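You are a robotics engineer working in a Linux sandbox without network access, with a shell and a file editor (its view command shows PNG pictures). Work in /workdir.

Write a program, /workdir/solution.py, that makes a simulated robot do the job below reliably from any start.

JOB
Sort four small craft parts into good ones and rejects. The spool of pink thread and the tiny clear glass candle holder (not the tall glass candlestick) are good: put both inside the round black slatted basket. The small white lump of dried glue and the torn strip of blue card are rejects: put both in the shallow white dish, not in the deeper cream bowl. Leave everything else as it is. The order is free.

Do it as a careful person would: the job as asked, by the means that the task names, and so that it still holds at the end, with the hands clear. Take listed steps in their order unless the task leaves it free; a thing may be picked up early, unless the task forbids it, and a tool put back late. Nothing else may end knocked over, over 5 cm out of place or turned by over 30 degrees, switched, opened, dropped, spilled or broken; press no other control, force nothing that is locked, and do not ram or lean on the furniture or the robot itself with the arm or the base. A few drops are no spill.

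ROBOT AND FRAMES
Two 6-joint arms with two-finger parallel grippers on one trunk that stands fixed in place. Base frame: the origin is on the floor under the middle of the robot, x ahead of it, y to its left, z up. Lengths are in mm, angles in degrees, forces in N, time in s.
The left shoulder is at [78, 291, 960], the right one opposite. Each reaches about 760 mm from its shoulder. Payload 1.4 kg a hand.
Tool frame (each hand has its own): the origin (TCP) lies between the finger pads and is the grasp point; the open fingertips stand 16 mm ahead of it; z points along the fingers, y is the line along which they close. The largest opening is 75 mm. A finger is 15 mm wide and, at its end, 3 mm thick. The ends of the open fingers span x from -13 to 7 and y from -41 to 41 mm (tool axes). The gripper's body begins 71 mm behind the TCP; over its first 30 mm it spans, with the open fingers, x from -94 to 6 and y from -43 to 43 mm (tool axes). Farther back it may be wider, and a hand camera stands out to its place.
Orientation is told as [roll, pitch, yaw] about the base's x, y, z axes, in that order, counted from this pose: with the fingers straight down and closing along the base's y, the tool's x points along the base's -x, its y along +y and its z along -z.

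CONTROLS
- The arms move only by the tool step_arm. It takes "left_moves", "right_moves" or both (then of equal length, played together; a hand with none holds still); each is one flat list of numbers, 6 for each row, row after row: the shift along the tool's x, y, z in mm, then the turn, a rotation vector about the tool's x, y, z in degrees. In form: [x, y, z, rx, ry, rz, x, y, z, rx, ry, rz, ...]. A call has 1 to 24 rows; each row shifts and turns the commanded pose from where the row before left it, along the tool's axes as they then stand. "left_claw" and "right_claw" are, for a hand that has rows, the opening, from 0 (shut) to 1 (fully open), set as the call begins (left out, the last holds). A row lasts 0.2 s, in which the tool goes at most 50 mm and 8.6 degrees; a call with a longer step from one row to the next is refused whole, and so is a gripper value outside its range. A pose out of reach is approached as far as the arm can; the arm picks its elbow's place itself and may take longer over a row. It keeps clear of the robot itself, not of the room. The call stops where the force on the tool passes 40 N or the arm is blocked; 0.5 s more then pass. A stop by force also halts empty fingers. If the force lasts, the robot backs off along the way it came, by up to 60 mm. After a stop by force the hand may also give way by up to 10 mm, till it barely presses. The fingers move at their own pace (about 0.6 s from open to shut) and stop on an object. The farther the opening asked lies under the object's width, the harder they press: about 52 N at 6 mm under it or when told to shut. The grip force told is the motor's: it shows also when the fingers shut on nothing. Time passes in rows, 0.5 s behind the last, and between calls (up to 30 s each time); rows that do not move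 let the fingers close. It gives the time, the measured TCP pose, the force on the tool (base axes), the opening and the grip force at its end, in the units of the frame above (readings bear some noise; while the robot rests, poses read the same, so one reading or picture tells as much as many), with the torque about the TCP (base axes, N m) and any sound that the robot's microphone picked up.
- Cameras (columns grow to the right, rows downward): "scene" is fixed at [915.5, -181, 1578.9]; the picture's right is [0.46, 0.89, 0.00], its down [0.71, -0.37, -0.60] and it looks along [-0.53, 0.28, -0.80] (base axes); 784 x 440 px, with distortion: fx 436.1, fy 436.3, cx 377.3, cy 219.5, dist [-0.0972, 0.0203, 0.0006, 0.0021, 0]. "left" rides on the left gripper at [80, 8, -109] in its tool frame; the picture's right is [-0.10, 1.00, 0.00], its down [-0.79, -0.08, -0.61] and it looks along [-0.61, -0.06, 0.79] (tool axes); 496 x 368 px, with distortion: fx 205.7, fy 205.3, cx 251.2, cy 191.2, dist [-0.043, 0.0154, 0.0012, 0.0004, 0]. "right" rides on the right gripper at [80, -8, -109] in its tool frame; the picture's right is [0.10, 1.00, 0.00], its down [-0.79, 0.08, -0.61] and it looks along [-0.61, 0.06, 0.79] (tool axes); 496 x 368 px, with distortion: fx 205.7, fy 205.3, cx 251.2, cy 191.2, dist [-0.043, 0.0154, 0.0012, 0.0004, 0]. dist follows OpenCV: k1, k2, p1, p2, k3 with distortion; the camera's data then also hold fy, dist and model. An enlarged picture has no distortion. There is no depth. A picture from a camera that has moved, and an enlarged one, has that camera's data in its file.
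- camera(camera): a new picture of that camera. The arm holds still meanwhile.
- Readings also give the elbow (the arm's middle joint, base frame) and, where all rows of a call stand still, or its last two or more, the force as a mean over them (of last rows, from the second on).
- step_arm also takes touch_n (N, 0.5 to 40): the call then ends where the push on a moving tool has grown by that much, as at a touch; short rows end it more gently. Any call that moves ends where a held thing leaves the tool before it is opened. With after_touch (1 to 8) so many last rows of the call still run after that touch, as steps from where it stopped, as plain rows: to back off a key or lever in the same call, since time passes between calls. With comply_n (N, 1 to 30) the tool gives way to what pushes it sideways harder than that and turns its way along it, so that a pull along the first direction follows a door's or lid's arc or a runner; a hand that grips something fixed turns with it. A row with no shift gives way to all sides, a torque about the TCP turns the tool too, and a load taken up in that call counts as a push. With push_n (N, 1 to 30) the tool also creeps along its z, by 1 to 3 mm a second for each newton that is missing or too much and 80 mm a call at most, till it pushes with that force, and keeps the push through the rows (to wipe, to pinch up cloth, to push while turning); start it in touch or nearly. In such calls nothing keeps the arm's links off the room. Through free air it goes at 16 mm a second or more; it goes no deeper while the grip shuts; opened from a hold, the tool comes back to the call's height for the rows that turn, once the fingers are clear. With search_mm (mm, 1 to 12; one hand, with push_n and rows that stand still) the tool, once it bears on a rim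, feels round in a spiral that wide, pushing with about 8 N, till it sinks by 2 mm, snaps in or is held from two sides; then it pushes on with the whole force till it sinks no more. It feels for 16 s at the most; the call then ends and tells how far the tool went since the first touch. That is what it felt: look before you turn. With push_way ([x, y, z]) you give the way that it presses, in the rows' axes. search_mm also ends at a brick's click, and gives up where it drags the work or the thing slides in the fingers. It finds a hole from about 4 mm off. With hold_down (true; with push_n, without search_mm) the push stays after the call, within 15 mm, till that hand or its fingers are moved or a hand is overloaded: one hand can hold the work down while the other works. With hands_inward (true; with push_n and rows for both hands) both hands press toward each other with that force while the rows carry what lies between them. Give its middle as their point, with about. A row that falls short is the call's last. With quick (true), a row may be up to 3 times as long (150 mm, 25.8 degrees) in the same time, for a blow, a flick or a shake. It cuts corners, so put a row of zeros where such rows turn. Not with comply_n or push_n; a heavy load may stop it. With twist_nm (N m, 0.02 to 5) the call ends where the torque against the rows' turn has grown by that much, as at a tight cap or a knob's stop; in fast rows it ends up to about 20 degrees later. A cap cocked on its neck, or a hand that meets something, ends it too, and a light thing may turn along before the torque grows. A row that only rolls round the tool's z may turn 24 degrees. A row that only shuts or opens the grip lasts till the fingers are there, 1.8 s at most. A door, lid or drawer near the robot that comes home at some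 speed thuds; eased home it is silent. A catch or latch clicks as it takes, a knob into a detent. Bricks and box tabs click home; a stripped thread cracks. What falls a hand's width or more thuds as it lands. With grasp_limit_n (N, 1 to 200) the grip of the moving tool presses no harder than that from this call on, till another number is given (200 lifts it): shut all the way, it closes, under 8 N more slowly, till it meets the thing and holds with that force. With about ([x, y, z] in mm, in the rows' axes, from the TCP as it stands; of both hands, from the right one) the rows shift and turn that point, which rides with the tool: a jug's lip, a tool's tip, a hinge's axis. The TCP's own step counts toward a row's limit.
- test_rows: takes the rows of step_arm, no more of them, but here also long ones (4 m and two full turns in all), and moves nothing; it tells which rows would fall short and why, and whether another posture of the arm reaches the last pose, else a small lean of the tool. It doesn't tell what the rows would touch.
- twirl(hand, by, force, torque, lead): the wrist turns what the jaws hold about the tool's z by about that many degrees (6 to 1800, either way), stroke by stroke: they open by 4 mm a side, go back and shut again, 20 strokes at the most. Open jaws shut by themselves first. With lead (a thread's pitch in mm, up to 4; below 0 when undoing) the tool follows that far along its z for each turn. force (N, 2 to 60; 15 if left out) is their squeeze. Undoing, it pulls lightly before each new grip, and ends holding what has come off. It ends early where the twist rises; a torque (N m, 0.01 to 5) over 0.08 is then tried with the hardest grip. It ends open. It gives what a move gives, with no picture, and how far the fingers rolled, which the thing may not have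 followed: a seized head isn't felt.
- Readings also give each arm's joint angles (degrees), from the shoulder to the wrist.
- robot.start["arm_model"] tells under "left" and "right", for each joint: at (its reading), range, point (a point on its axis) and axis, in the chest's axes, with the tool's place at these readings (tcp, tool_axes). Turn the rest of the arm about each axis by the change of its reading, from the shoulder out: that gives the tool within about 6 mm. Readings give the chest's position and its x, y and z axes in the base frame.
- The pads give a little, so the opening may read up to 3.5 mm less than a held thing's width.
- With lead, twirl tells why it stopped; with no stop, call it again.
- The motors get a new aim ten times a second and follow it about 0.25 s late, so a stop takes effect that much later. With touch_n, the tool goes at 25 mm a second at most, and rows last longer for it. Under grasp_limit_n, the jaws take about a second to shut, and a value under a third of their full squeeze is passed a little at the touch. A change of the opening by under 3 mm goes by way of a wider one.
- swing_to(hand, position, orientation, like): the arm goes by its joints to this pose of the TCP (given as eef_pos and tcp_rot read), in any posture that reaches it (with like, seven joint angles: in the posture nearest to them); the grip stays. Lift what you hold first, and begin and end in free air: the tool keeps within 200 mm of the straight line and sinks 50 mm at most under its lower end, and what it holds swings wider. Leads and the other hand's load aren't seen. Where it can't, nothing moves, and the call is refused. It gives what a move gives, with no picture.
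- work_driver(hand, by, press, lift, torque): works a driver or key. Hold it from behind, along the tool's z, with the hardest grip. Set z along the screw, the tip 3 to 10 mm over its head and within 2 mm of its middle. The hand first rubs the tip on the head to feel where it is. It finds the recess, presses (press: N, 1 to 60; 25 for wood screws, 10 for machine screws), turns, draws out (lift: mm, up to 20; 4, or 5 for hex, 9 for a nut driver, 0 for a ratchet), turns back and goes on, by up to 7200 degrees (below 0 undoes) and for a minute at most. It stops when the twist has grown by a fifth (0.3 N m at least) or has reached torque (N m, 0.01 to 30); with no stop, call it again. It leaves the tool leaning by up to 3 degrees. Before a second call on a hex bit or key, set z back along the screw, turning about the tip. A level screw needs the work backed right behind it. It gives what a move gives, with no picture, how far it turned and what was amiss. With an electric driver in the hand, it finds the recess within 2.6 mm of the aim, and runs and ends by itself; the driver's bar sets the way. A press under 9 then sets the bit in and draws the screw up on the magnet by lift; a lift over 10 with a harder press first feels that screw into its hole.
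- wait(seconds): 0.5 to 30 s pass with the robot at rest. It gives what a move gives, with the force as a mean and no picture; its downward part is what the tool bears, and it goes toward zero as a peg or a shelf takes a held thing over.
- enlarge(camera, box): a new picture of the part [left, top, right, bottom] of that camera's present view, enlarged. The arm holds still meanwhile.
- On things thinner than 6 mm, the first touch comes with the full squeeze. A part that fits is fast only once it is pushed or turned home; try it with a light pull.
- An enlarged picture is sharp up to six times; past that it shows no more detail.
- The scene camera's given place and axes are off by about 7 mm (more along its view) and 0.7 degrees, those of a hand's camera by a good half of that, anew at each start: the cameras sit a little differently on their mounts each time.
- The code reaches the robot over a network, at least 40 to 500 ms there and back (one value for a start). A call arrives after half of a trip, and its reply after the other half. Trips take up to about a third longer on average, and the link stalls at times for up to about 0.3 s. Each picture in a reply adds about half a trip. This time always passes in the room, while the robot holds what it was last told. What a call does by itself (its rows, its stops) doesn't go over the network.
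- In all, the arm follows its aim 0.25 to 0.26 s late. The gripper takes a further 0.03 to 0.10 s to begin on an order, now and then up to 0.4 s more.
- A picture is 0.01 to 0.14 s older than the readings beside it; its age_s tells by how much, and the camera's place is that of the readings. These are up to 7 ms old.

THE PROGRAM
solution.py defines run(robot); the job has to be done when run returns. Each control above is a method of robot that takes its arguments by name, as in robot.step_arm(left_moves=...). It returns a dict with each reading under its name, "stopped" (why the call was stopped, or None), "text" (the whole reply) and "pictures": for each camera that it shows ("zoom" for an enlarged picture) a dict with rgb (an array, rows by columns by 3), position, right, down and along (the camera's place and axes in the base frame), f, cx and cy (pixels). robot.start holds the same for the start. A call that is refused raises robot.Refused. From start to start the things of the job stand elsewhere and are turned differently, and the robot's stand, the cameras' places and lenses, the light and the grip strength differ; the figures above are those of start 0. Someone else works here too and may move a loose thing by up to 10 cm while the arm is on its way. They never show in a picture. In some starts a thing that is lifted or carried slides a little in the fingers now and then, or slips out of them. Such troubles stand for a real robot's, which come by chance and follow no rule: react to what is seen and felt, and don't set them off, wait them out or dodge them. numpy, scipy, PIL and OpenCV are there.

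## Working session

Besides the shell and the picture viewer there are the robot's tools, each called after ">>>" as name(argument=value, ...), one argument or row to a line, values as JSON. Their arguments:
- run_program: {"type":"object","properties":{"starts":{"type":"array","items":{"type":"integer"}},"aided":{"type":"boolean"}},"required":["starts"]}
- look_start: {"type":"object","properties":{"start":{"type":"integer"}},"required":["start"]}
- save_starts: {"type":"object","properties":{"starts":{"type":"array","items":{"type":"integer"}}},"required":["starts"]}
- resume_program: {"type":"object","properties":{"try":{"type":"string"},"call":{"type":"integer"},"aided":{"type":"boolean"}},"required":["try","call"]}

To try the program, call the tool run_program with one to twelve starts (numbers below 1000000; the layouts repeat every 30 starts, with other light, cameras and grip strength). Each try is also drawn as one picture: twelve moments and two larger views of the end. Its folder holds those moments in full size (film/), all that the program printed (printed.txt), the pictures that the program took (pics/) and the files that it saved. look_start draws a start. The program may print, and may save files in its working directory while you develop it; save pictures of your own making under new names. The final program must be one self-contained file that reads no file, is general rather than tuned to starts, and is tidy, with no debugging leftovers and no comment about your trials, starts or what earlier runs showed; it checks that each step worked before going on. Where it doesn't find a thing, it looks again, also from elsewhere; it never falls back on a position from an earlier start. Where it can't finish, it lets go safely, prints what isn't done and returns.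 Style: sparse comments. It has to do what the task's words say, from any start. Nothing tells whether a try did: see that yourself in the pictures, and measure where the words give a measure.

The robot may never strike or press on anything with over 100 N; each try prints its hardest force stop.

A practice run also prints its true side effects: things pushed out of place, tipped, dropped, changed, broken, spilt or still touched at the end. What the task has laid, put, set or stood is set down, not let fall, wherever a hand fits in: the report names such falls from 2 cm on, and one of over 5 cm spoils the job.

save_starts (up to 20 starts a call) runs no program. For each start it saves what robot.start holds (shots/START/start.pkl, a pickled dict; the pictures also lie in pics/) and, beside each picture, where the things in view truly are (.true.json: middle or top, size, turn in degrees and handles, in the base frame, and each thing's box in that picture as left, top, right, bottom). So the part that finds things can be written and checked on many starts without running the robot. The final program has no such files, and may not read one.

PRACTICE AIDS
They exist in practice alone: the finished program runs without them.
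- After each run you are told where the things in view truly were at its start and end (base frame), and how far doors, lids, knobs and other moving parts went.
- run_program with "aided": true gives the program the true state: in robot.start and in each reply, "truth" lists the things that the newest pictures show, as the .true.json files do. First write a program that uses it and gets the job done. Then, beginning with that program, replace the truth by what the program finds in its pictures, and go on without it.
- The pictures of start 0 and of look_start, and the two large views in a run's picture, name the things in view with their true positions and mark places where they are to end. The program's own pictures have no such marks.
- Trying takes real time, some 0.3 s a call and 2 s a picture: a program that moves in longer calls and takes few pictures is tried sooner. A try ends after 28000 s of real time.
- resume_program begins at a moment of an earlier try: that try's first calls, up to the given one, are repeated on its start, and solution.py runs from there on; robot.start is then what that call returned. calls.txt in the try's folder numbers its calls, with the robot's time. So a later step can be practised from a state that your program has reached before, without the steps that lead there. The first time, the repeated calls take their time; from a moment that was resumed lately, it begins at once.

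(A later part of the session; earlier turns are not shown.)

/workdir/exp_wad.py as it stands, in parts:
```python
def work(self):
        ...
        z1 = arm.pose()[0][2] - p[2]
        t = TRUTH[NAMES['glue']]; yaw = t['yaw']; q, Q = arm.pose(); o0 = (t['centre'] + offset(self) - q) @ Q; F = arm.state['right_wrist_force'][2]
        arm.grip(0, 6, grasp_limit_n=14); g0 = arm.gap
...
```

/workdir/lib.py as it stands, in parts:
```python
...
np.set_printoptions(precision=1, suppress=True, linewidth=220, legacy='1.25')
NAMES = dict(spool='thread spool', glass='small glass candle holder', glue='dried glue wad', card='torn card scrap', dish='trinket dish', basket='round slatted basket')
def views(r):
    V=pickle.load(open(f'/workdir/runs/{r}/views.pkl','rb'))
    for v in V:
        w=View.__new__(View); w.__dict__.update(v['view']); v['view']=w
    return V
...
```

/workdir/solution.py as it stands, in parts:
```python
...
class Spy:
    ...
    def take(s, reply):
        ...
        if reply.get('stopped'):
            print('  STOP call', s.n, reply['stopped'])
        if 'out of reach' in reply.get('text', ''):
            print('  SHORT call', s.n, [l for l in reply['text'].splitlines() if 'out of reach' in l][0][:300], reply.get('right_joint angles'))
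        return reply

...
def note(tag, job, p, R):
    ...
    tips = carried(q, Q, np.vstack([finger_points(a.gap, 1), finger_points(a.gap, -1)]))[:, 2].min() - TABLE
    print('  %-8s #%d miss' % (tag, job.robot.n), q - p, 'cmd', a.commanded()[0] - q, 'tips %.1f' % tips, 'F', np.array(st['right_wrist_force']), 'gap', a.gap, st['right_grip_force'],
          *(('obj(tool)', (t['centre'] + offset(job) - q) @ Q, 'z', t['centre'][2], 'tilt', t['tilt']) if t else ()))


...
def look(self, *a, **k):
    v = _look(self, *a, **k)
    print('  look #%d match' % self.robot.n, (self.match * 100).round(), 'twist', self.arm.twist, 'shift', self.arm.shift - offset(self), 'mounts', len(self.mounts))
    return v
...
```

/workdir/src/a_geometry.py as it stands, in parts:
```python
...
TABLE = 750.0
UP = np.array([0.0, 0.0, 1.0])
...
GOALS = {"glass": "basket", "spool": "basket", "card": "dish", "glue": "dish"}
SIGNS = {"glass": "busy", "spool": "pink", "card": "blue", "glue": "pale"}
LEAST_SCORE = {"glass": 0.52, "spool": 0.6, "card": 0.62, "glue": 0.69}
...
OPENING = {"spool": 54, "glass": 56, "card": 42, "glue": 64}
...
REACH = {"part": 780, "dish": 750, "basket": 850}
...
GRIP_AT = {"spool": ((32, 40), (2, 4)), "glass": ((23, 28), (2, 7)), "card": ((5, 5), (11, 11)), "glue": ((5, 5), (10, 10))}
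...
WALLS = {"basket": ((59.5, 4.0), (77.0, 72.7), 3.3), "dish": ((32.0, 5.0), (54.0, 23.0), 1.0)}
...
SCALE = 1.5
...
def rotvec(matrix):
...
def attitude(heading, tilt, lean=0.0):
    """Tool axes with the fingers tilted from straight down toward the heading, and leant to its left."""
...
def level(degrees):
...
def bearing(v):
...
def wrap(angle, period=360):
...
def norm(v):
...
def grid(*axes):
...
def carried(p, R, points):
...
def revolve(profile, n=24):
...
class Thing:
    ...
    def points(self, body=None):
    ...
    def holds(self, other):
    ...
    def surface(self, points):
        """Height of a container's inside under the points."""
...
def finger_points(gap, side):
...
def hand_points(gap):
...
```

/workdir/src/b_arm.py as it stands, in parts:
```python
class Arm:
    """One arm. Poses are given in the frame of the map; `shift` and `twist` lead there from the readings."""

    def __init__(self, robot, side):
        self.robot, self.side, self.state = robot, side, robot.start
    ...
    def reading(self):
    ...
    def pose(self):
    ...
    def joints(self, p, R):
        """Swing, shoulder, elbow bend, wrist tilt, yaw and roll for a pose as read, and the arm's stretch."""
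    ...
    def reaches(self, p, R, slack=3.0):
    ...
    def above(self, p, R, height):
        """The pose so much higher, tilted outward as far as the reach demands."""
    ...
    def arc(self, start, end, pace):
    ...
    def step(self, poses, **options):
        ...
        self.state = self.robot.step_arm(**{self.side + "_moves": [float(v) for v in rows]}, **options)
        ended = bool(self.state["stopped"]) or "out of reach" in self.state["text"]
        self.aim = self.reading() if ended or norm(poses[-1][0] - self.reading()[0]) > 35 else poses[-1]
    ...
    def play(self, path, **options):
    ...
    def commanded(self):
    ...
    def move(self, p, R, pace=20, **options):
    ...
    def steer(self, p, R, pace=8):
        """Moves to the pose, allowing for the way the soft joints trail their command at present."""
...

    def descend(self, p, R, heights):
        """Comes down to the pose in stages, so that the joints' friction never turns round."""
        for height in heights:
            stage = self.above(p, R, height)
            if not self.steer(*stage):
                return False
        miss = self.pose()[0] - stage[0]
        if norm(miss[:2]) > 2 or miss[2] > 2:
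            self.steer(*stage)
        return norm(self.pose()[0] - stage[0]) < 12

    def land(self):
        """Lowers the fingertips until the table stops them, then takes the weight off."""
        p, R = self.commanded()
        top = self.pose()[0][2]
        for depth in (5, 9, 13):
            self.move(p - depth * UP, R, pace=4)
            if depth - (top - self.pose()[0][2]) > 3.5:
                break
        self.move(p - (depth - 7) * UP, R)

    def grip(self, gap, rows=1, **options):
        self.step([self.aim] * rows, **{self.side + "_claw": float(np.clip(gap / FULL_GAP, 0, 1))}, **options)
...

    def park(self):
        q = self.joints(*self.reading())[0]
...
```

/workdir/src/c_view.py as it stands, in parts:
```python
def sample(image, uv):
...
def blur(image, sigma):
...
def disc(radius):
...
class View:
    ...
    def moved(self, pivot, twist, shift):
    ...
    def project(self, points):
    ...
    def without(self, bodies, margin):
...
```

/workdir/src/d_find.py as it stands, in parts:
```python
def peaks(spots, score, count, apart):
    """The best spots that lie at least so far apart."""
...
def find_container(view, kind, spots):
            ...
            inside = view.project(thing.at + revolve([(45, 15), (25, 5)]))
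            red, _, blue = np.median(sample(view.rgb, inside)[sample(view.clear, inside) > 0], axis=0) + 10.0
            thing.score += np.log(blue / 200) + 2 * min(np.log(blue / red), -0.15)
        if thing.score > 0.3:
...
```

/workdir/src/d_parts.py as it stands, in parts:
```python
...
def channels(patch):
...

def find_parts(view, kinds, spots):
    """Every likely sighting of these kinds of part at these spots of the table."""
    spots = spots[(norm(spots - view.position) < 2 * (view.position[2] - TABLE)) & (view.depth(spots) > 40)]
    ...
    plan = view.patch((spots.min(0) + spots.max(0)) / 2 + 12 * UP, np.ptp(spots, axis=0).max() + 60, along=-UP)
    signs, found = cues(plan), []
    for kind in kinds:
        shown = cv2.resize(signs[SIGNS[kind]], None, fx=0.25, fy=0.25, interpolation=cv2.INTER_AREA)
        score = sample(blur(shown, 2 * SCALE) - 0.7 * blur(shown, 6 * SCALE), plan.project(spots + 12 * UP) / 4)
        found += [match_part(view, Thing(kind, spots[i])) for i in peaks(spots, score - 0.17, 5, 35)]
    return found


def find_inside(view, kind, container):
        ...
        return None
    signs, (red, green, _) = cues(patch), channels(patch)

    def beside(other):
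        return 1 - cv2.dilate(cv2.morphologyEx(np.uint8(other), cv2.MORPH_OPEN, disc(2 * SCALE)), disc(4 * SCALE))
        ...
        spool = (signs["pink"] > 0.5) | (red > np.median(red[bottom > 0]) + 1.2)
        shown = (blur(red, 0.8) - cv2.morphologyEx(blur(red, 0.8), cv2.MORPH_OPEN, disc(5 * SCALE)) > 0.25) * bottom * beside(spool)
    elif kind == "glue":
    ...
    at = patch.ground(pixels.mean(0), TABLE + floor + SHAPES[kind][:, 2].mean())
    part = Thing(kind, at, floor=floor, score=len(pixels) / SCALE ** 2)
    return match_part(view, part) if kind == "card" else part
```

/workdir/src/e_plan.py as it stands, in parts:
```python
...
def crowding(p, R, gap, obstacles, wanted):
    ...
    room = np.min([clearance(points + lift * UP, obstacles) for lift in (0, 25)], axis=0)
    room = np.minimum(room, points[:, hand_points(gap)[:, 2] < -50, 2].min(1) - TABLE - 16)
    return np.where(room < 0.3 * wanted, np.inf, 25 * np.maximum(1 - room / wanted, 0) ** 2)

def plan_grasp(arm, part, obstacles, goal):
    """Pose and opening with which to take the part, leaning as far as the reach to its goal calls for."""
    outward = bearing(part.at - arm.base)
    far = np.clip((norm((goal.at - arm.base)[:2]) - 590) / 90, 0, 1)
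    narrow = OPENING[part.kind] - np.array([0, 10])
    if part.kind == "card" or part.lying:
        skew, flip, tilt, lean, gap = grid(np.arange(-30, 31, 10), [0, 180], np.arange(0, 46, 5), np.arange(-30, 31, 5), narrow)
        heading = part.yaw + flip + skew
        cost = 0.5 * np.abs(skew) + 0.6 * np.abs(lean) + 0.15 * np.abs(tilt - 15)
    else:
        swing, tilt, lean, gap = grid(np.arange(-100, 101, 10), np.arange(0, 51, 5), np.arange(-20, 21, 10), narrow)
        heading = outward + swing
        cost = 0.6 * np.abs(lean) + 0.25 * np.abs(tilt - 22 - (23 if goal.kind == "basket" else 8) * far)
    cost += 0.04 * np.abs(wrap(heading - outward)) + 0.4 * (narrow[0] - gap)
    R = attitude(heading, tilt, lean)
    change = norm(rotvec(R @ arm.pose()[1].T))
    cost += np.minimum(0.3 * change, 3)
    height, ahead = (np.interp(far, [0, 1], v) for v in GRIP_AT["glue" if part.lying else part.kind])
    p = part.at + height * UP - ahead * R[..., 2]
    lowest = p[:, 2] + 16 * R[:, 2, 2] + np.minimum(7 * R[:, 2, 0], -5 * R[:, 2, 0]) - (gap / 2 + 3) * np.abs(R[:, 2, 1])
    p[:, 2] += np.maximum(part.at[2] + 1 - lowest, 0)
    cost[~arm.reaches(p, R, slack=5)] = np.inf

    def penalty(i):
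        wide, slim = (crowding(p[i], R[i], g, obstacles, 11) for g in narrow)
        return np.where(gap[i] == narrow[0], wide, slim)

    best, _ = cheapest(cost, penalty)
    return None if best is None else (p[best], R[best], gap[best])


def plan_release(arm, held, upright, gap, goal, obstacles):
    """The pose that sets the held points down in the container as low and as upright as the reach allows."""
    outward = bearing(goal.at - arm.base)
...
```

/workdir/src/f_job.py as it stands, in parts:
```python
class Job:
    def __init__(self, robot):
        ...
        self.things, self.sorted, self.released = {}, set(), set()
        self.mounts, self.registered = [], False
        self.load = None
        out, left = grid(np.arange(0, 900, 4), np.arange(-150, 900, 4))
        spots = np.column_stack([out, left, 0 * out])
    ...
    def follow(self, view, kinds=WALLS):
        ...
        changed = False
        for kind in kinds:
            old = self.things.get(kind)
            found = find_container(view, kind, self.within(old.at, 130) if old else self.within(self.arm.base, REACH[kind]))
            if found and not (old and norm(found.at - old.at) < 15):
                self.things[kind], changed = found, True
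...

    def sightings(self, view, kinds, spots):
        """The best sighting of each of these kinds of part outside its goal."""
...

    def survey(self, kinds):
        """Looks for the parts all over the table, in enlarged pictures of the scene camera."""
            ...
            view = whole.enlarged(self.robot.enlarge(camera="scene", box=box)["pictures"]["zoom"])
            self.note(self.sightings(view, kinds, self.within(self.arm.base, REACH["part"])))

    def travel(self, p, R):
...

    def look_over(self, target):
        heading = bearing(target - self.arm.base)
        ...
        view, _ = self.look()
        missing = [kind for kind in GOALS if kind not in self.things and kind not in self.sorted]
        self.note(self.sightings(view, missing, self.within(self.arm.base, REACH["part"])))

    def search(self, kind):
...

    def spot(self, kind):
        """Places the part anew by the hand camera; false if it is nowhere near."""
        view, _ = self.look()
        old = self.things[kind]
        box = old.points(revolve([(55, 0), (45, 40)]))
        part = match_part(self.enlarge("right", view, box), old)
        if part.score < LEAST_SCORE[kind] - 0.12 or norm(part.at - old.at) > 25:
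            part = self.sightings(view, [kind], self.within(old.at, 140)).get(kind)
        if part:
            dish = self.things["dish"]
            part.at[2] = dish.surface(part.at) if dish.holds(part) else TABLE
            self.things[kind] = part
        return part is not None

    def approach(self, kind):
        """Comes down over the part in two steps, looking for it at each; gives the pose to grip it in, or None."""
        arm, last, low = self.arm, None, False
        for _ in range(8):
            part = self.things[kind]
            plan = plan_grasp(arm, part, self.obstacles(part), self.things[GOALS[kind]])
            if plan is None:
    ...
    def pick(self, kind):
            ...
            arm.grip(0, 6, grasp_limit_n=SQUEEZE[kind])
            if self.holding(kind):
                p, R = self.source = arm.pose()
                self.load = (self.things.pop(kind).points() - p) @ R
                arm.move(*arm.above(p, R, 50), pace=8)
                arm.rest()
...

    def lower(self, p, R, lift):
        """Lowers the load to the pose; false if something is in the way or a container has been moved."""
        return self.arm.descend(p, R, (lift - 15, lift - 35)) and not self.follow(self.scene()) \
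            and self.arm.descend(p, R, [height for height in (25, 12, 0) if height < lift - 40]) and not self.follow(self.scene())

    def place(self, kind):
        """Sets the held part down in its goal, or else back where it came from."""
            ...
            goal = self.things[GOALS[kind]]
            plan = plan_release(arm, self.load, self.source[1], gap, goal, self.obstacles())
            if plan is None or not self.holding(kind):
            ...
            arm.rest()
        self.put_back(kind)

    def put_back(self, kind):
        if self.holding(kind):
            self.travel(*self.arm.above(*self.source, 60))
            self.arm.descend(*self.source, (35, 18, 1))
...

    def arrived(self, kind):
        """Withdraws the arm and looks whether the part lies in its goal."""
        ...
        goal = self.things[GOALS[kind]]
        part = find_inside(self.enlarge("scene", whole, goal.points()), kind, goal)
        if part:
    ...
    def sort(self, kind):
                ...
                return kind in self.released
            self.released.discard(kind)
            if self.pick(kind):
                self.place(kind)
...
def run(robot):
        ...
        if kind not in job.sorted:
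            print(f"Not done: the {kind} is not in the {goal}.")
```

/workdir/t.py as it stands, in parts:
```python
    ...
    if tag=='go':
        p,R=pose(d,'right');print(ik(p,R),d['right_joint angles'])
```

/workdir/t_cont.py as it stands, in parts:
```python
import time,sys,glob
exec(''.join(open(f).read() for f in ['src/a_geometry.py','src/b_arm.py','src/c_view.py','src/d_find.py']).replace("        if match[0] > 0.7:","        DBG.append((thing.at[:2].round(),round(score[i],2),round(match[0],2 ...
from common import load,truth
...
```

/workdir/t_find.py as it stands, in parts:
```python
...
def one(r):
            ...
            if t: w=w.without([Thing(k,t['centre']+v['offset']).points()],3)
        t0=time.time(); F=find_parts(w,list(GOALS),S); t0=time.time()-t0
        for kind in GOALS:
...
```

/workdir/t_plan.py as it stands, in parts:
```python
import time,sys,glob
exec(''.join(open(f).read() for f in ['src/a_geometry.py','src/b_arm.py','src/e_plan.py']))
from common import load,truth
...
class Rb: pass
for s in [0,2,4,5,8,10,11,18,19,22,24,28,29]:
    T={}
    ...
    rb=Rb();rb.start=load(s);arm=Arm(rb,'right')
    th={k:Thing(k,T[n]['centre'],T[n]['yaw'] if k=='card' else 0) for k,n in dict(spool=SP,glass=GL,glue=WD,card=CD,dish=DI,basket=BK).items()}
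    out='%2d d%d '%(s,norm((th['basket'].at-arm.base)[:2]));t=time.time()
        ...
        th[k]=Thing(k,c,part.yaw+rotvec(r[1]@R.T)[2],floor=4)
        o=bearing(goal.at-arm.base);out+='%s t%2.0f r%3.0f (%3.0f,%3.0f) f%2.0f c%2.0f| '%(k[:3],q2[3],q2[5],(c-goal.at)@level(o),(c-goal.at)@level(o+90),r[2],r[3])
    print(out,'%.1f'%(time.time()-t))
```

```bash
cd /workdir && python3 - <<'E'
s=open('src/e_plan.py').read()
a=s.index('def plan_grasp'); b=s.index('def plan_release')
s=s[:a]+'''def plan_grasp(arm, part, obstacles, goal):
    """Pose and opening with which to take the part, leaning as far as the reach to its goal calls for."""
    outward = bearing(part.at - arm.base)
    far = np.clip((norm((goal.at - arm.base)[:2]) - 590) / 90, 0, 1)
    narrow = OPENING[part.kind] - np.array([0, 10])
    height, ahead = (np.interp(far, [0, 1], v) for v in GRIP_AT["glue" if part.lying else part.kind])
    if goal.kind == "dish" or part.lying:
        freedom = 50 if part.kind == "glue" else 30
        skew, flip, tilt, lean, gap = grid(np.linspace(-1, 1, 11), [0, 180], np.arange(0, 51, 5), np.arange(-30, 31, 5), narrow)
        heading = part.yaw + flip + freedom * skew
        cost = 4 * np.abs(skew) + 11 * skew ** 2 + 0.9 * np.abs(lean) + 0.15 * np.abs(tilt - 12 - 13 * far)
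    else:
        swing, tilt, lean, gap, extra = grid(np.arange(-100, 101, 10), np.arange(0, 61, 5), np.arange(-20, 21, 10), narrow, [0, 5])
        heading, ahead = outward + swing, ahead + extra[:, None]
        cost = 0.6 * np.abs(lean) + 0.25 * np.abs(tilt - 22 - 23 * far) + 2 * extra
    cost += 0.04 * np.abs(wrap(heading - outward)) + 0.4 * (narrow[0] - gap)
    R = attitude(heading, tilt, lean)
    cost += np.minimum(0.3 * norm(rotvec(R @ arm.pose()[1].T)), 3)
    p = part.at + height * UP - ahead * R[..., 2]
    lowest = p[:, 2] + 16 * R[:, 2, 2] + np.minimum(7 * R[:, 2, 0], -5 * R[:, 2, 0]) - (gap / 2 + 3) * np.abs(R[:, 2, 1])
    p[:, 2] += np.maximum(part.at[2] + 1 - lowest, 0)
    cost[~arm.reaches(p, R, slack=1)] = np.inf
    cost += 8 * ~arm.reaches(p, R, slack=5)

    def penalty(i):
        wide, slim = (crowding(p[i], R[i], g, obstacles, 11) for g in narrow)
        return np.where(gap[i] == narrow[0], wide, slim)

    best, _ = cheapest(cost, penalty)
    return None if best is None else (p[best], R[best], gap[best])


'''+s[b:]
s=s.replace("points[:, hand_points(gap)[:, 2] < -50, 2].min(1) - TABLE - 16)","points[:, hand_points(gap)[:, 2] < -50, 2].min(1) - TABLE - 12)")
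open('src/e_plan.py','w').write(s)

s=open('src/b_arm.py').read()
a=s.index('    def descend'); b=s.index('    def grip')
s=s[:a]+'''    def descend(self, p, R, heights):
        """Comes down in stages, so that the joints' friction never turns round; false if it is held up."""
        for height in heights:
            stage = self.above(p, R, height)
            if not self.steer(*stage):
                return False
            miss = self.pose()[0] - stage[0]
            if miss[2] > 10 and height != heights[0]:
                return False
        return self.steer(*stage) if norm(miss[:2]) > 2 or miss[2] > 2 else True

    def land(self):
        """Lowers the fingertips until the table stops them."""
        p, R = self.commanded()
        top = self.pose()[0][2]
        for depth in (4, 8, 12):
            self.move(p - depth * UP, R, pace=4)
            if depth - (top - self.pose()[0][2]) > 3:
                break

'''+s[b:]
a=s.index('    def park')
s=s[:a]+'''    def tucked(self, swing=None):
        swing = self.joints(*self.reading())[0][0] if swing is None else swing
        return self.base + 195 * level(swing) + 35 * UP, attitude(swing, 5)

    def park(self):
        """Folds the arm and swings it out to the side, clear of the table and of the scene camera's view."""
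        folded, aside = self.tucked(), self.tucked(85 * np.sign(self.base[1]))
        self.play(self.arc(self.commanded(), folded, 35) + self.arc(folded, aside, 35))
'''
open('src/b_arm.py','w').write(s)

s=open('src/f_job.py').read()
s=s.replace('''        self.mounts, self.registered = [], False
        self.load = None
''','''        self.mounts, self.registered, self.mistaken = [], False, []
        self.load = self.source = None
''')
a=s.index('    def sightings'); b=s.index('    def survey')
s=s[:a]+'''    def masked(self, view, kind):
        """The view without what could be taken for that part."""
        hidden = {"basket", GOALS[kind]} | self.sorted
        return view.without([thing.points() for name, thing in self.things.items() if name in hidden], 3)

    def sight(self, view, kind, spots):
        found = find_parts(self.masked(view, kind), kind, spots)
        return [part for part in found if part.score > LEAST_SCORE[kind]]

    def note(self, parts):
        for part in parts:
            if part.kind not in self.things or part.score > self.things[part.kind].score:
                self.things[part.kind] = part

'''+s[b:]
s=s.replace('''            self.note(self.sightings(view, kinds, self.within(self.arm.base, REACH["part"])))
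''','''            for kind in kinds:
                self.note(part for part in self.sight(view, kind, self.within(self.arm.base, REACH["part"]))
                          if not any(wrong.kind == kind and norm(wrong.at - part.at) < 20 for wrong in self.mistaken))
''')
s=s.replace('''        missing = [kind for kind in GOALS if kind not in self.things and kind not in self.sorted]
        self.note(self.sightings(view, missing, self.within(self.arm.base, REACH["part"])))
''','''        for kind in set(GOALS) - set(self.things) - self.sorted:
            self.note(self.sight(view, kind, self.within(self.arm.base, REACH["part"])))
''')
a=s.index('    def spot'); b=s.index('    def approach')
s=s[:a]+'''    def spot(self, kind):
        """Places the part anew by the hand camera; false if it is nowhere near."""
        view, _ = self.look()
        old = self.things.pop(kind)
        close = self.enlarge("right", view, old.points(revolve([(55, 0), (45, 40)])))
        part = match_part(self.masked(close, kind), old)
        if part.score > LEAST_SCORE[kind] - 0.12 and norm(part.at - old.at) < 25:
            self.note([part])
        else:
            self.mistaken.append(old)
            self.note(self.sight(view, kind, self.within(old.at, 140)))
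        if kind in self.things:
            part, dish = self.things[kind], self.things["dish"]
            part.at[2] = dish.surface(part.at) if dish.holds(part) else TABLE
        return kind in self.things

'''+s[b:]
s=s.replace('''                if self.holding(kind):
                    return True
        self.let_go''','''                if self.holding(kind):
                    self.released.discard(kind)
                    return True
        self.let_go''')
a=s.index('    def lower'); b=s.index('    def place')
s=s[:a]+'''    def lower(self, p, R, lift):
        """Lowers the load to the pose; false if something is in the way or a container has been moved."""
        to_rim, inside = (lift - 15, lift - 35), [height for height in (48, 25, 12, 0) if height < lift - 40]
        return all(self.arm.descend(p, R, heights) and not self.follow(self.scene()) for heights in (to_rim, inside))

'''+s[b:]
a=s.index('    def arrived')
s=s[:a]+'''    def withdraw(self):
        if norm((self.arm.pose()[0] - self.arm.base)[:2]) > 250:
            self.travel(*self.arm.tucked())
        self.arm.park()

    def inspect(self, kinds):
        """Those of the parts that are seen in their goals once the arm is out of the way."""
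        self.withdraw()
        whole, seen = self.scene(), set()
        self.follow(whole)
        for name in sorted({GOALS[kind] for kind in kinds}):
            goal = self.things[name]
            view = self.enlarge("scene", whole, goal.points())
            for kind in kinds:
                if GOALS[kind] == name and (part := find_inside(view, kind, goal)):
                    self.things[kind] = part
                    seen.add(kind)
        return seen

    def sort(self, kind):
        """Brings one part to its goal. One that was let go in there and shows nowhere else counts as hidden in it."""
        for _ in range(3):
            if not self.search(kind):
                return kind in self.released
            if self.pick(kind):
                self.place(kind)
            self.things.pop(kind, None)
            if self.inspect([kind]):
                return True
        return False

    def review(self):
        """Takes back as sorted whatever has got out of its goal again."""
        doubtful = self.sorted - self.inspect(self.sorted)
        if doubtful:
            self.things = {kind: thing for kind, thing in self.things.items() if kind not in doubtful}
            self.survey(doubtful)
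            self.sorted -= doubtful & set(self.things)

    def work(self):
        self.survey(GOALS)
        Arm(self.robot, "left").park()
        if not all(self.search(kind) for kind in WALLS):
            return
        middle = np.mean([self.things[kind].at for kind in WALLS], axis=0)
        self.look_over(middle - 60 * level(bearing(middle - self.arm.base)))
        for _ in range(3):
            for kind in GOALS:
                if kind not in self.sorted and self.sort(kind):
                    self.sorted.add(kind)
            self.review()
            if len(self.sorted) == len(GOALS):
                break


def run(robot):
    job = Job(robot)
    try:
        job.work()
    except robot.Refused as refusal:
        print(f"Stopped by a refused call: {refusal}")
        job.put_back()
    job.withdraw()
    for kind, goal in GOALS.items():
        if kind not in job.sorted:
            print(f"Not done: the {kind} is not in the {goal}.")
'''
s=s.replace('''        self.put_back(kind)

    def put_back(self, kind):
        if self.holding(kind):
''','''        self.put_back()

    def put_back(self):
        if self.load is not None and self.arm.gap > 4:
''')
s=s.replace("            self.released.discard(kind)\n            if self.pick","            if self.pick")
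open('src/f_job.py','w').write(s)

s=open('src/d_parts.py').read()
s=s.replace('''def find_parts(view, kinds, spots):
    """Every likely sighting of these kinds of part at these spots of the table."""''','''def find_parts(view, kind, spots):
    """Every likely sighting of that part at these spots of the table."""''')
s=s.replace('''    signs, found = cues(plan), []
    for kind in kinds:
        shown = cv2.resize(signs[SIGNS[kind]], None, fx=0.25, fy=0.25, interpolation=cv2.INTER_AREA)
        score = sample(blur(shown, 2 * SCALE) - 0.7 * blur(shown, 6 * SCALE), plan.project(spots + 12 * UP) / 4)
        found += [match_part(view, Thing(kind, spots[i])) for i in peaks(spots, score - 0.17, 5, 35)]
    return found
''','''    shown = cv2.resize(cues(plan)[SIGNS[kind]], None, fx=0.25, fy=0.25, interpolation=cv2.INTER_AREA)
    score = sample(blur(shown, 2 * SCALE) - 0.7 * blur(shown, 6 * SCALE), plan.project(spots + 12 * UP) / 4)
    return [match_part(view, Thing(kind, spots[i])) for i in peaks(spots, score - 0.17, 5, 35)]
''')
s=s.replace('''    signs, (red, green, _) = cues(patch), channels(patch)
''','''    signs, (red, green, _) = cues(patch), channels(patch)
    red = blur(red, 0.8)
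''')
s=s.replace('''(blur(red, 0.8) - cv2.morphologyEx(blur(red, 0.8), cv2.MORPH_OPEN, disc(5 * SCALE)) > 0.25)''','''(cv2.morphologyEx(red, cv2.MORPH_TOPHAT, disc(5 * SCALE)) > 0.25)''')
s=s.replace('''    part = Thing(kind, at, floor=floor, score=len(pixels) / SCALE ** 2)
''','''    part = Thing(kind, at, floor=floor)
''')
open('src/d_parts.py','w').write(s)
s=open('t_find.py').read()
s=s.replace("F=find_parts(w,list(GOALS),S)","F=[p for k in GOALS for p in find_parts(w,k,S)]")
open('t_find.py','w').write(s)
s=open('src/d_find.py').read()
s=s.replace('''            red, _, blue = np.median(sample(view.rgb, inside)[sample(view.clear, inside) > 0], axis=0) + 10.0
''','''            colours = sample(view.rgb, inside)[sample(view.clear, inside) > 0.99]
            red, _, blue = (np.median(colours, axis=0) if len(colours) else np.zeros(3)) + 10.0
''')
open('src/d_find.py','w').write(s)
E
cat > src/z_dev.py <<'E'


import pickle, traceback, time as _time
np.set_printoptions(precision=1, suppress=True, linewidth=220, legacy='1.25')
NAMES = dict(spool='thread spool', glass='small glass candle holder', glue='dried glue wad', card='torn card scrap', dish='trinket dish', basket='round slatted basket')
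TRUTH, VIEWS, JOB = {}, [], []
_print = print


def print(*a):
    if str(a[0]).startswith(('Not done', 'Stopped')): _print(*a)
    _print(*a, file=_LOG, flush=True)


class Spy:
    def __init__(s, robot):
        s.r, s.start, s.Refused, s.n = robot, robot.start, robot.Refused, 0
        s.take(robot.start)

    def take(s, reply):
        for t in reply.get('truth', []):
            old = TRUTH.get(t['name'])
            held = JOB and JOB[0].load is not None and t['name'] == NAMES.get(JOB[0].kind)
            if old and 'centre' in t and norm(np.array(t['centre']) - old['centre']) > 4 and not held:
                print('  MOVED', t['name'], old['centre'], t['centre'], 'call', s.n)
            TRUTH[t['name']] = t
        if reply.get('stopped'):
            print('  STOP call', s.n, reply['stopped'])
        if 'out of reach' in reply.get('text', ''):
            print('  SHORT call', s.n, [l for l in reply['text'].splitlines() if 'out of reach' in l][0][60:300], reply.get('right_joint angles'))
        return reply

    def __getattr__(s, name):
        def call(**kw):
            s.n += 1
            return s.take(getattr(s.r, name)(**kw))
        return call


def offset():
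    job = JOB[0]
    d = [(job.things[k].at - TRUTH[NAMES[k]]['centre']) * [1, 1, 0] for k in WALLS if k in job.things and NAMES[k] in TRUTH]
    return np.zeros(3) if not d else min(d, key=norm) if norm(d[0] - d[-1]) > 12 else np.mean(d, 0)


def show(part):
    if part is None: return 'none'
    t = TRUTH.get(NAMES[part.kind]); s = '%s %.2f at %s yaw %d%s' % (part.kind, part.score, part.at[:2].round(), part.yaw, ' lying' * part.lying)
    if t:
        s += ' err %s' % (part.at - t['centre'] - offset())[:2]
        if part.kind in ('card', 'glue'): s += ' eyaw %d' % wrap(part.yaw - t['yaw'] - 110 * (part.kind == 'glue'), 180)
    return s


def state(tag):
    job = JOB[0]; a = job.arm; q, Q = a.pose(); st = a.state; t = TRUTH.get(NAMES.get(job.kind))
    tips = carried(q, Q, np.vstack([finger_points(a.gap, 1), finger_points(a.gap, -1)]))[:, 2].min() - TABLE
    print('  %-7s #%d' % (tag, job.robot.n), 'tips %.1f' % tips, 'cmd', a.commanded()[0] - q, 'F', np.array(st['right_wrist_force']), 'gap', a.gap, st['right_grip_force'],
          *(('obj(tool)', (t['centre'] + offset() - q) @ Q, 'z', t['centre'][2], 'tilt', t['tilt']) if t else ()))


def keep(tag, view, kind):
    job = JOB[0]
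    if any(v['view']['rgb'] is view.rgb for v in VIEWS[-3:]): return
    d = dict(view.__dict__); d['clear'] = np.uint8(d['clear'])
    VIEWS.append(dict(view=d, tag=tag, truth=copy.deepcopy(TRUTH), offset=offset(), args=(kind,), kind=job.kind, held=job.load is not None, sorted=set(job.sorted),
                      things={k: (t.at.copy(), t.yaw, t.lying, t.score) for k, t in job.things.items()}, call=job.robot.n, pose=job.arm.pose(), gap=job.arm.gap))


def hook(owner, name, before=None, after=None):
    get, put = (owner.get, owner.__setitem__) if isinstance(owner, dict) else (lambda n: getattr(owner, n), lambda n, v: setattr(owner, n, v))
    f = get(name)
    def g(*a, **k):
        if before: before(*a, **k)
        r = f(*a, **k)
        if after: after(r, *a, **k)
        return r
    put(name, g)


def _pick(job, kind):
    job.kind = kind; print('PICK', kind, job.arm.state['time'], show(job.things[kind]))
def _plan(r, arm, part, *a):
    if r is None: print('! no grasp plan', show(part))
    else:
        q = arm.joints(*r[:2])[0]; print('  plan tilt %d yaw %d roll %d gap %d r %d' % (q[3], q[4], q[5], r[2], norm((part.at - arm.base)[:2])), 'skew %d' % wrap(bearing(r[1][:, 1]) - 90 - part.yaw, 180))
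def _spot(r, job, kind):
    print('  spot' if r else '! lost', show(job.things.get(kind)), '(close %s)' % LAST[0])
LAST = ['']
def _match(r, view, guess):
    if view.f[0] > 300 and view.position[2] < 1200: LAST[0] = '%.2f' % r.score; keep('close', view, guess.kind)
def _look(r, job):
    keep('hand', r[0], None); print('  look #%d' % job.robot.n, r[1], 'twist', job.arm.twist, 'shift', job.arm.shift - offset(), 'mounts', len(job.mounts))
def _sight(r, job, view, kind, spots):
    keep('sight', view, kind)
    for p in r: print('  sight', show(p))
def _inside(r, view, kind, c):
    keep('inside', view, kind); print('  inside' if r else '! not inside', kind, show(r))
def _follow(r, job, view, *a):
    if r: print('! follow #%d' % job.robot.n, 'scene' if view.position[2] > 1200 else 'hand', [show(job.things[k]) for k in WALLS if k in job.things])

G = globals()
hook(Job, 'pick', _pick, lambda r, *a: state('picked' if r else '! failed'))
hook(G, 'plan_grasp', None, _plan)
hook(G, 'plan_release', None, lambda r, *a: print('  fall %d cost %d' % r[2:] if r else '! no release plan'))
hook(G, 'match_part', None, _match)
hook(G, 'find_inside', None, _inside)
hook(Job, 'spot', None, _spot)
hook(Job, 'look', None, _look)
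hook(Job, 'sight', None, _sight)
hook(Job, 'follow', None, _follow)
hook(Job, 'survey', lambda job, kinds: print('SURVEY', list(kinds)))
hook(Job, 'look_over', lambda job, t: print('OVER', t))
hook(Job, 'put_back', lambda job: state('! putback'))
hook(Job, 'lower', None, lambda r, *a: state('lowered' if r else '! notlowered'))
hook(Arm, 'grip', lambda a, gap, *r, **k: gap == 0 and state('down'), lambda r, a, gap, *x, **k: gap == 0 and state('shut'))
hook(Arm, 'descend', None, lambda r, a, p, R, h: r or state('! heldup %s' % (h,)))
hook(Job, '__init__', None, lambda r, job, robot: (JOB.append(job), setattr(job, 'kind', None)))
_run = run


def run(robot):
    global _LOG
    _LOG = open('dev.txt', 'w')
    try:
        _run(Spy(robot))
    except Exception:
        traceback.print_exc(file=__import__('sys').stdout); print(traceback.format_exc())
    pickle.dump(VIEWS, open('views.pkl', 'wb'))
    print('end cpu %d' % _time.process_time())
E
sed -i "s/w.__dict__.update(v\['view'\]);/w.__dict__.update(v['view']); w.clear=np.float32(w.clear);/" lib.py
sed -i "s/T\[n\]\['yaw'\] if k=='card' else 0/T[n]['yaw']+110*(k=='glue') if k in('card','glue') else 0/; s/for s in \[0,2,4,5,8,10,11,18,19,22,24,28,29\]/for s in range(30)/" t_plan.py
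python3 - <<'E'
s=open('/workdir/t_plan.py').read()
s=s.replace("out+='%s t%2.0f r%3.0f (%3.0f,%3.0f) f%2.0f c%2.0f| '%(k[:3],q2[3],q2[5],(c-goal.at)@level(o),(c-goal.at)@level(o+90),r[2],r[3])","out+='%s r%d t%2.0f l%3.0f s%3.0f g%d f%2.0f c%2.0f| '%(k[:3],norm((part.at-arm.base)[:2]),q[3],np.degrees(np.arcsin(R[2,1])),wrap(bearing(R[:,1])-90-part.yaw,180)*(k in('card','glue')),gap,r[2],r[3])")
open('/workdir/t_plan.py','w').write(s)
E
python3 t_plan.py glass spool card glue; python3 build.py
```

```text
 0 d670 gla r446 t45 l  0 s  0 g56 f 2 c 7| spo r500 t45 l  0 s  0 g54 f 0 c 0| car r468 t19 l  0 s  0 g42 f12 c17| glu r489 t19 l -0 s  0 g64 f 4 c17|  1.2
 1 d664 gla r456 t40 l -0 s  0 g56 f 2 c 7| spo r470 t40 l  0 s  0 g54 f 0 c 1| car r439 t14 l  0 s  0 g42 f10 c14| glu r411 t13 l  0 s  0 g64 f 3 c 8|  0.9
 2 d697 gla r552 t45 l  0 s  0 g56 f12 c21| spo r647 t45 l  0 s  0 g54 f 9 c11| car r430 t 7 l  0 s  0 g42 f 5 c11| glu r511 t 3 l  0 s  0 g64 f 6 c11|  1.4
 3 d654 gla r565 t40 l -0 s  0 g56 f 1 c 4| spo r502 t40 l -0 s  0 g54 f 0 c 1| car r501 t 6 l  0 s  0 g42 f10 c15| glu r415 t 4 l  0 s  0 g64 f 7 c17|  0.9
 4 d623 gla r400 t18 l  0 s  0 g56 f 1 c 3| spo r411 t30 l  0 s  0 g54 f 0 c 2| car r481 t19 l  0 s  0 g42 f 7 c10| glu r476 t 9 l  0 s  0 g64 f 7 c15|  0.9
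 5 d615 gla r573 t30 l  0 s  0 g56 f 0 c 2| spo r408 t30 l  0 s  0 g54 f 0 c 3| car r432 t10 l -0 s  0 g42 f 7 c 8| glu r361 t-4 l  0 s  0 g64 f 4 c 7|  1.1
 6 d623 gla r428 t30 l  0 s  0 g56 f 1 c 3| spo r503 t30 l  0 s  0 g54 f 0 c 2| car r411 t 5 l -0 s  0 g42 f 8 c11| glu r425 t10 l  0 s  0 g64 f 2 c 7|  1.0
 7 d623 gla r482 t30 l  0 s  0 g56 f 1 c 3| spo r420 t30 l  0 s  0 g54 f 0 c 2| car r457 t10 l  0 s  0 g42 f 8 c13| glu r492 t 6 l  0 s -0 g64 f 3 c 9|  0.9
 8 d712 gla r455 t45 l -0 s  0 g56 f23 c30| spo r538 t45 l  0 s  0 g54 f12 c22| car r526 t19 l  0 s  0 g42 f 9 c17| glu r457 t16 l  0 s  0 g64 f 4 c10|  1.3
 9 d708 gla r506 t45 l  0 s  0 g56 f16 c27| spo r516 t45 l  0 s  0 g54 f12 c16| car r464 t17 l  0 s  0 g42 f 9 c18| glu r421 t18 l -0 s  0 g64 f 4 c10|  1.4
10 d641 gla r550 t35 l -0 s  0 g56 f 1 c 4| spo r531 t35 l  0 s  0 g54 f 0 c 1| car r495 t15 l  0 s  0 g42 f10 c14| glu r437 t19 l  0 s  0 g64 f 6 c15|  1.0
11 d753 gla r606 t45 l  0 s  0 g56 f36 c52| spo r656 t45 l  0 s  0 g54 f33 c38| car r537 t15 l  0 s  0 g42 f 8 c15| glu r488 t12 l  0 s  0 g64 f 3 c 9|  1.1
12 d672 gla r547 t45 l  0 s  0 g56 f 2 c 8| spo r477 t45 l  0 s  0 g54 f 0 c 1| car r448 t20 l  0 s  0 g42 f 9 c18| glu r524 t 9 l  0 s  0 g64 f 4 c10|  0.9
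13 d623 gla r435 t30 l  0 s  0 g56 f 1 c 3| spo r415 t30 l -0 s  0 g54 f 0 c 2| car r410 t 9 l  0 s  0 g42 f 8 c13| glu r510 t10 l  0 s  0 g64 f 3 c 8|  0.9
14 d646 gla r524 t35 l  0 s  0 g56 f 2 c 5| spo r600 t35 l  0 s  0 g54 f 0 c 1| car r497 t13 l  0 s  0 g42 f 9 c17| glu r524 t17 l  0 s  0 g64 f 4 c10|  0.8
15 d647 gla r474 t35 l  0 s  0 g56 f 1 c 5| spo r538 t35 l  0 s  0 g54 f 0 c 1| car r354 t 3 l  0 s  0 g42 f 8 c14| glu r424 t 8 l  0 s  0 g64 f 3 c 9|  0.8
16 d704 gla r628 t45 l  0 s  0 g56 f16 c25| spo r551 t45 l  0 s  0 g54 f 9 c13| car r432 t 5 l -0 s  0 g42 f 7 c11| glu r424 t 1 l  0 s  0 g64 f 2 c 7|  1.4
17 d684 gla r621 t45 l  0 s  0 g56 f 2 c14| spo r510 t45 l  0 s  0 g54 f 0 c 3| car r535 t10 l  0 s  0 g42 f 7 c 9| glu r464 t20 l  0 s 10 g64 f 2 c 5|  1.6
18 d582 gla r491 t19 l  0 s -0 g56 f 0 c 1| spo r453 t25 l  0 s  0 g54 f 0 c 2| car r379 t 3 l  0 s  0 g42 f 7 c 9| glu r470 t10 l -0 s  0 g64 f 2 c 9|  1.1
19 d735 gla r556 t45 l  0 s  0 g56 f34 c40| spo r535 t45 l -0 s  0 g54 f27 c32| car r489 t18 l  0 s  0 g42 f12 c18| glu r501 t16 l  0 s  0 g64 f 4 c18|  1.7
20 d660 gla r535 t40 l -0 s  0 g56 f 2 c 6| spo r590 t38 l  0 s  0 g54 f 0 c 0| car r473 t15 l  0 s  0 g42 f 9 c17| glu r439 t 0 l  0 s 10 g64 f21 c29|  1.0
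21 d714 gla r478 t45 l  0 s  0 g56 f26 c31| spo r679 t50 l  0 s  0 g54 f18 c22| car r484 t 6 l  0 s  0 g42 f 5 c11| glu r516 t 8 l  0 s  0 g64 f 6 c 9|  1.5
22 d753 gla r621 t45 l  0 s  0 g56 f36 c52| spo r662 t45 l  0 s  0 g54 f31 c38| car r526 t 1 l  0 s  0 g42 f 8 c15| glu r489 t 9 l  0 s  0 g64 f 3 c 9|  1.3
23 d708 gla r603 t45 l  0 s  0 g56 f22 c28| spo r588 t45 l  0 s  0 g54 f13 c17| car r475 t 3 l -0 s  0 g42 f 9 c18| glu r440 t19 l  0 s  0 g64 f 4 c10|  1.2
24 d754 gla r526 t45 l -0 s  0 g56 f35 c51| spo r695 t54 l  0 s  0 g54 f31 c35| car r584 t25 l  0 s  0 g42 f15 c23| glu r581 t18 l -0 s 30 g64 f12 c18|  1.5
25 d694 gla r666 t45 l -0 s  0 g56 f13 c19| spo r450 t45 l  0 s  0 g54 f 6 c 9| car r596 t29 l -0 s  0 g42 f 9 c11| glu r497 t17 l  0 s  0 g64 f 7 c15|  1.3
26 d686 gla r507 t45 l  0 s  0 g56 f 2 c14| spo r483 t45 l  0 s  0 g54 f 2 c 5| car r451 t 0 l  0 s  0 g42 f 9 c17| glu r542 t 8 l  0 s 10 g64 f 4 c10|  1.3
27 d708 gla r431 t45 l  0 s  0 g56 f15 c27| spo r608 t44 l  0 s  0 g54 f13 c17| car r479 t 8 l  0 s  0 g42 f 9 c17| glu r462 t20 l  0 s  0 g64 f 4 c10|  1.3
28 d753 gla r616 t45 l  0 s  0 g56 f35 c51| spo r545 t45 l -0 s  0 g54 f32 c38| car r570 t25 l  0 s  0 g42 f15 c22| glu r497 t17 l  0 s  0 g64 f10 c22|  1.4
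29 d765 gla r593 t45 l  0 s  0 g56 f39 c64| spo r601 t45 l  0 s  0 g54 f34 c40| car r532 t10 l  0 s -0 g42 f11 c17| glu r544 t 9 l  0 s-10 g64 f 6 c14|  1.4
1246 lines
```

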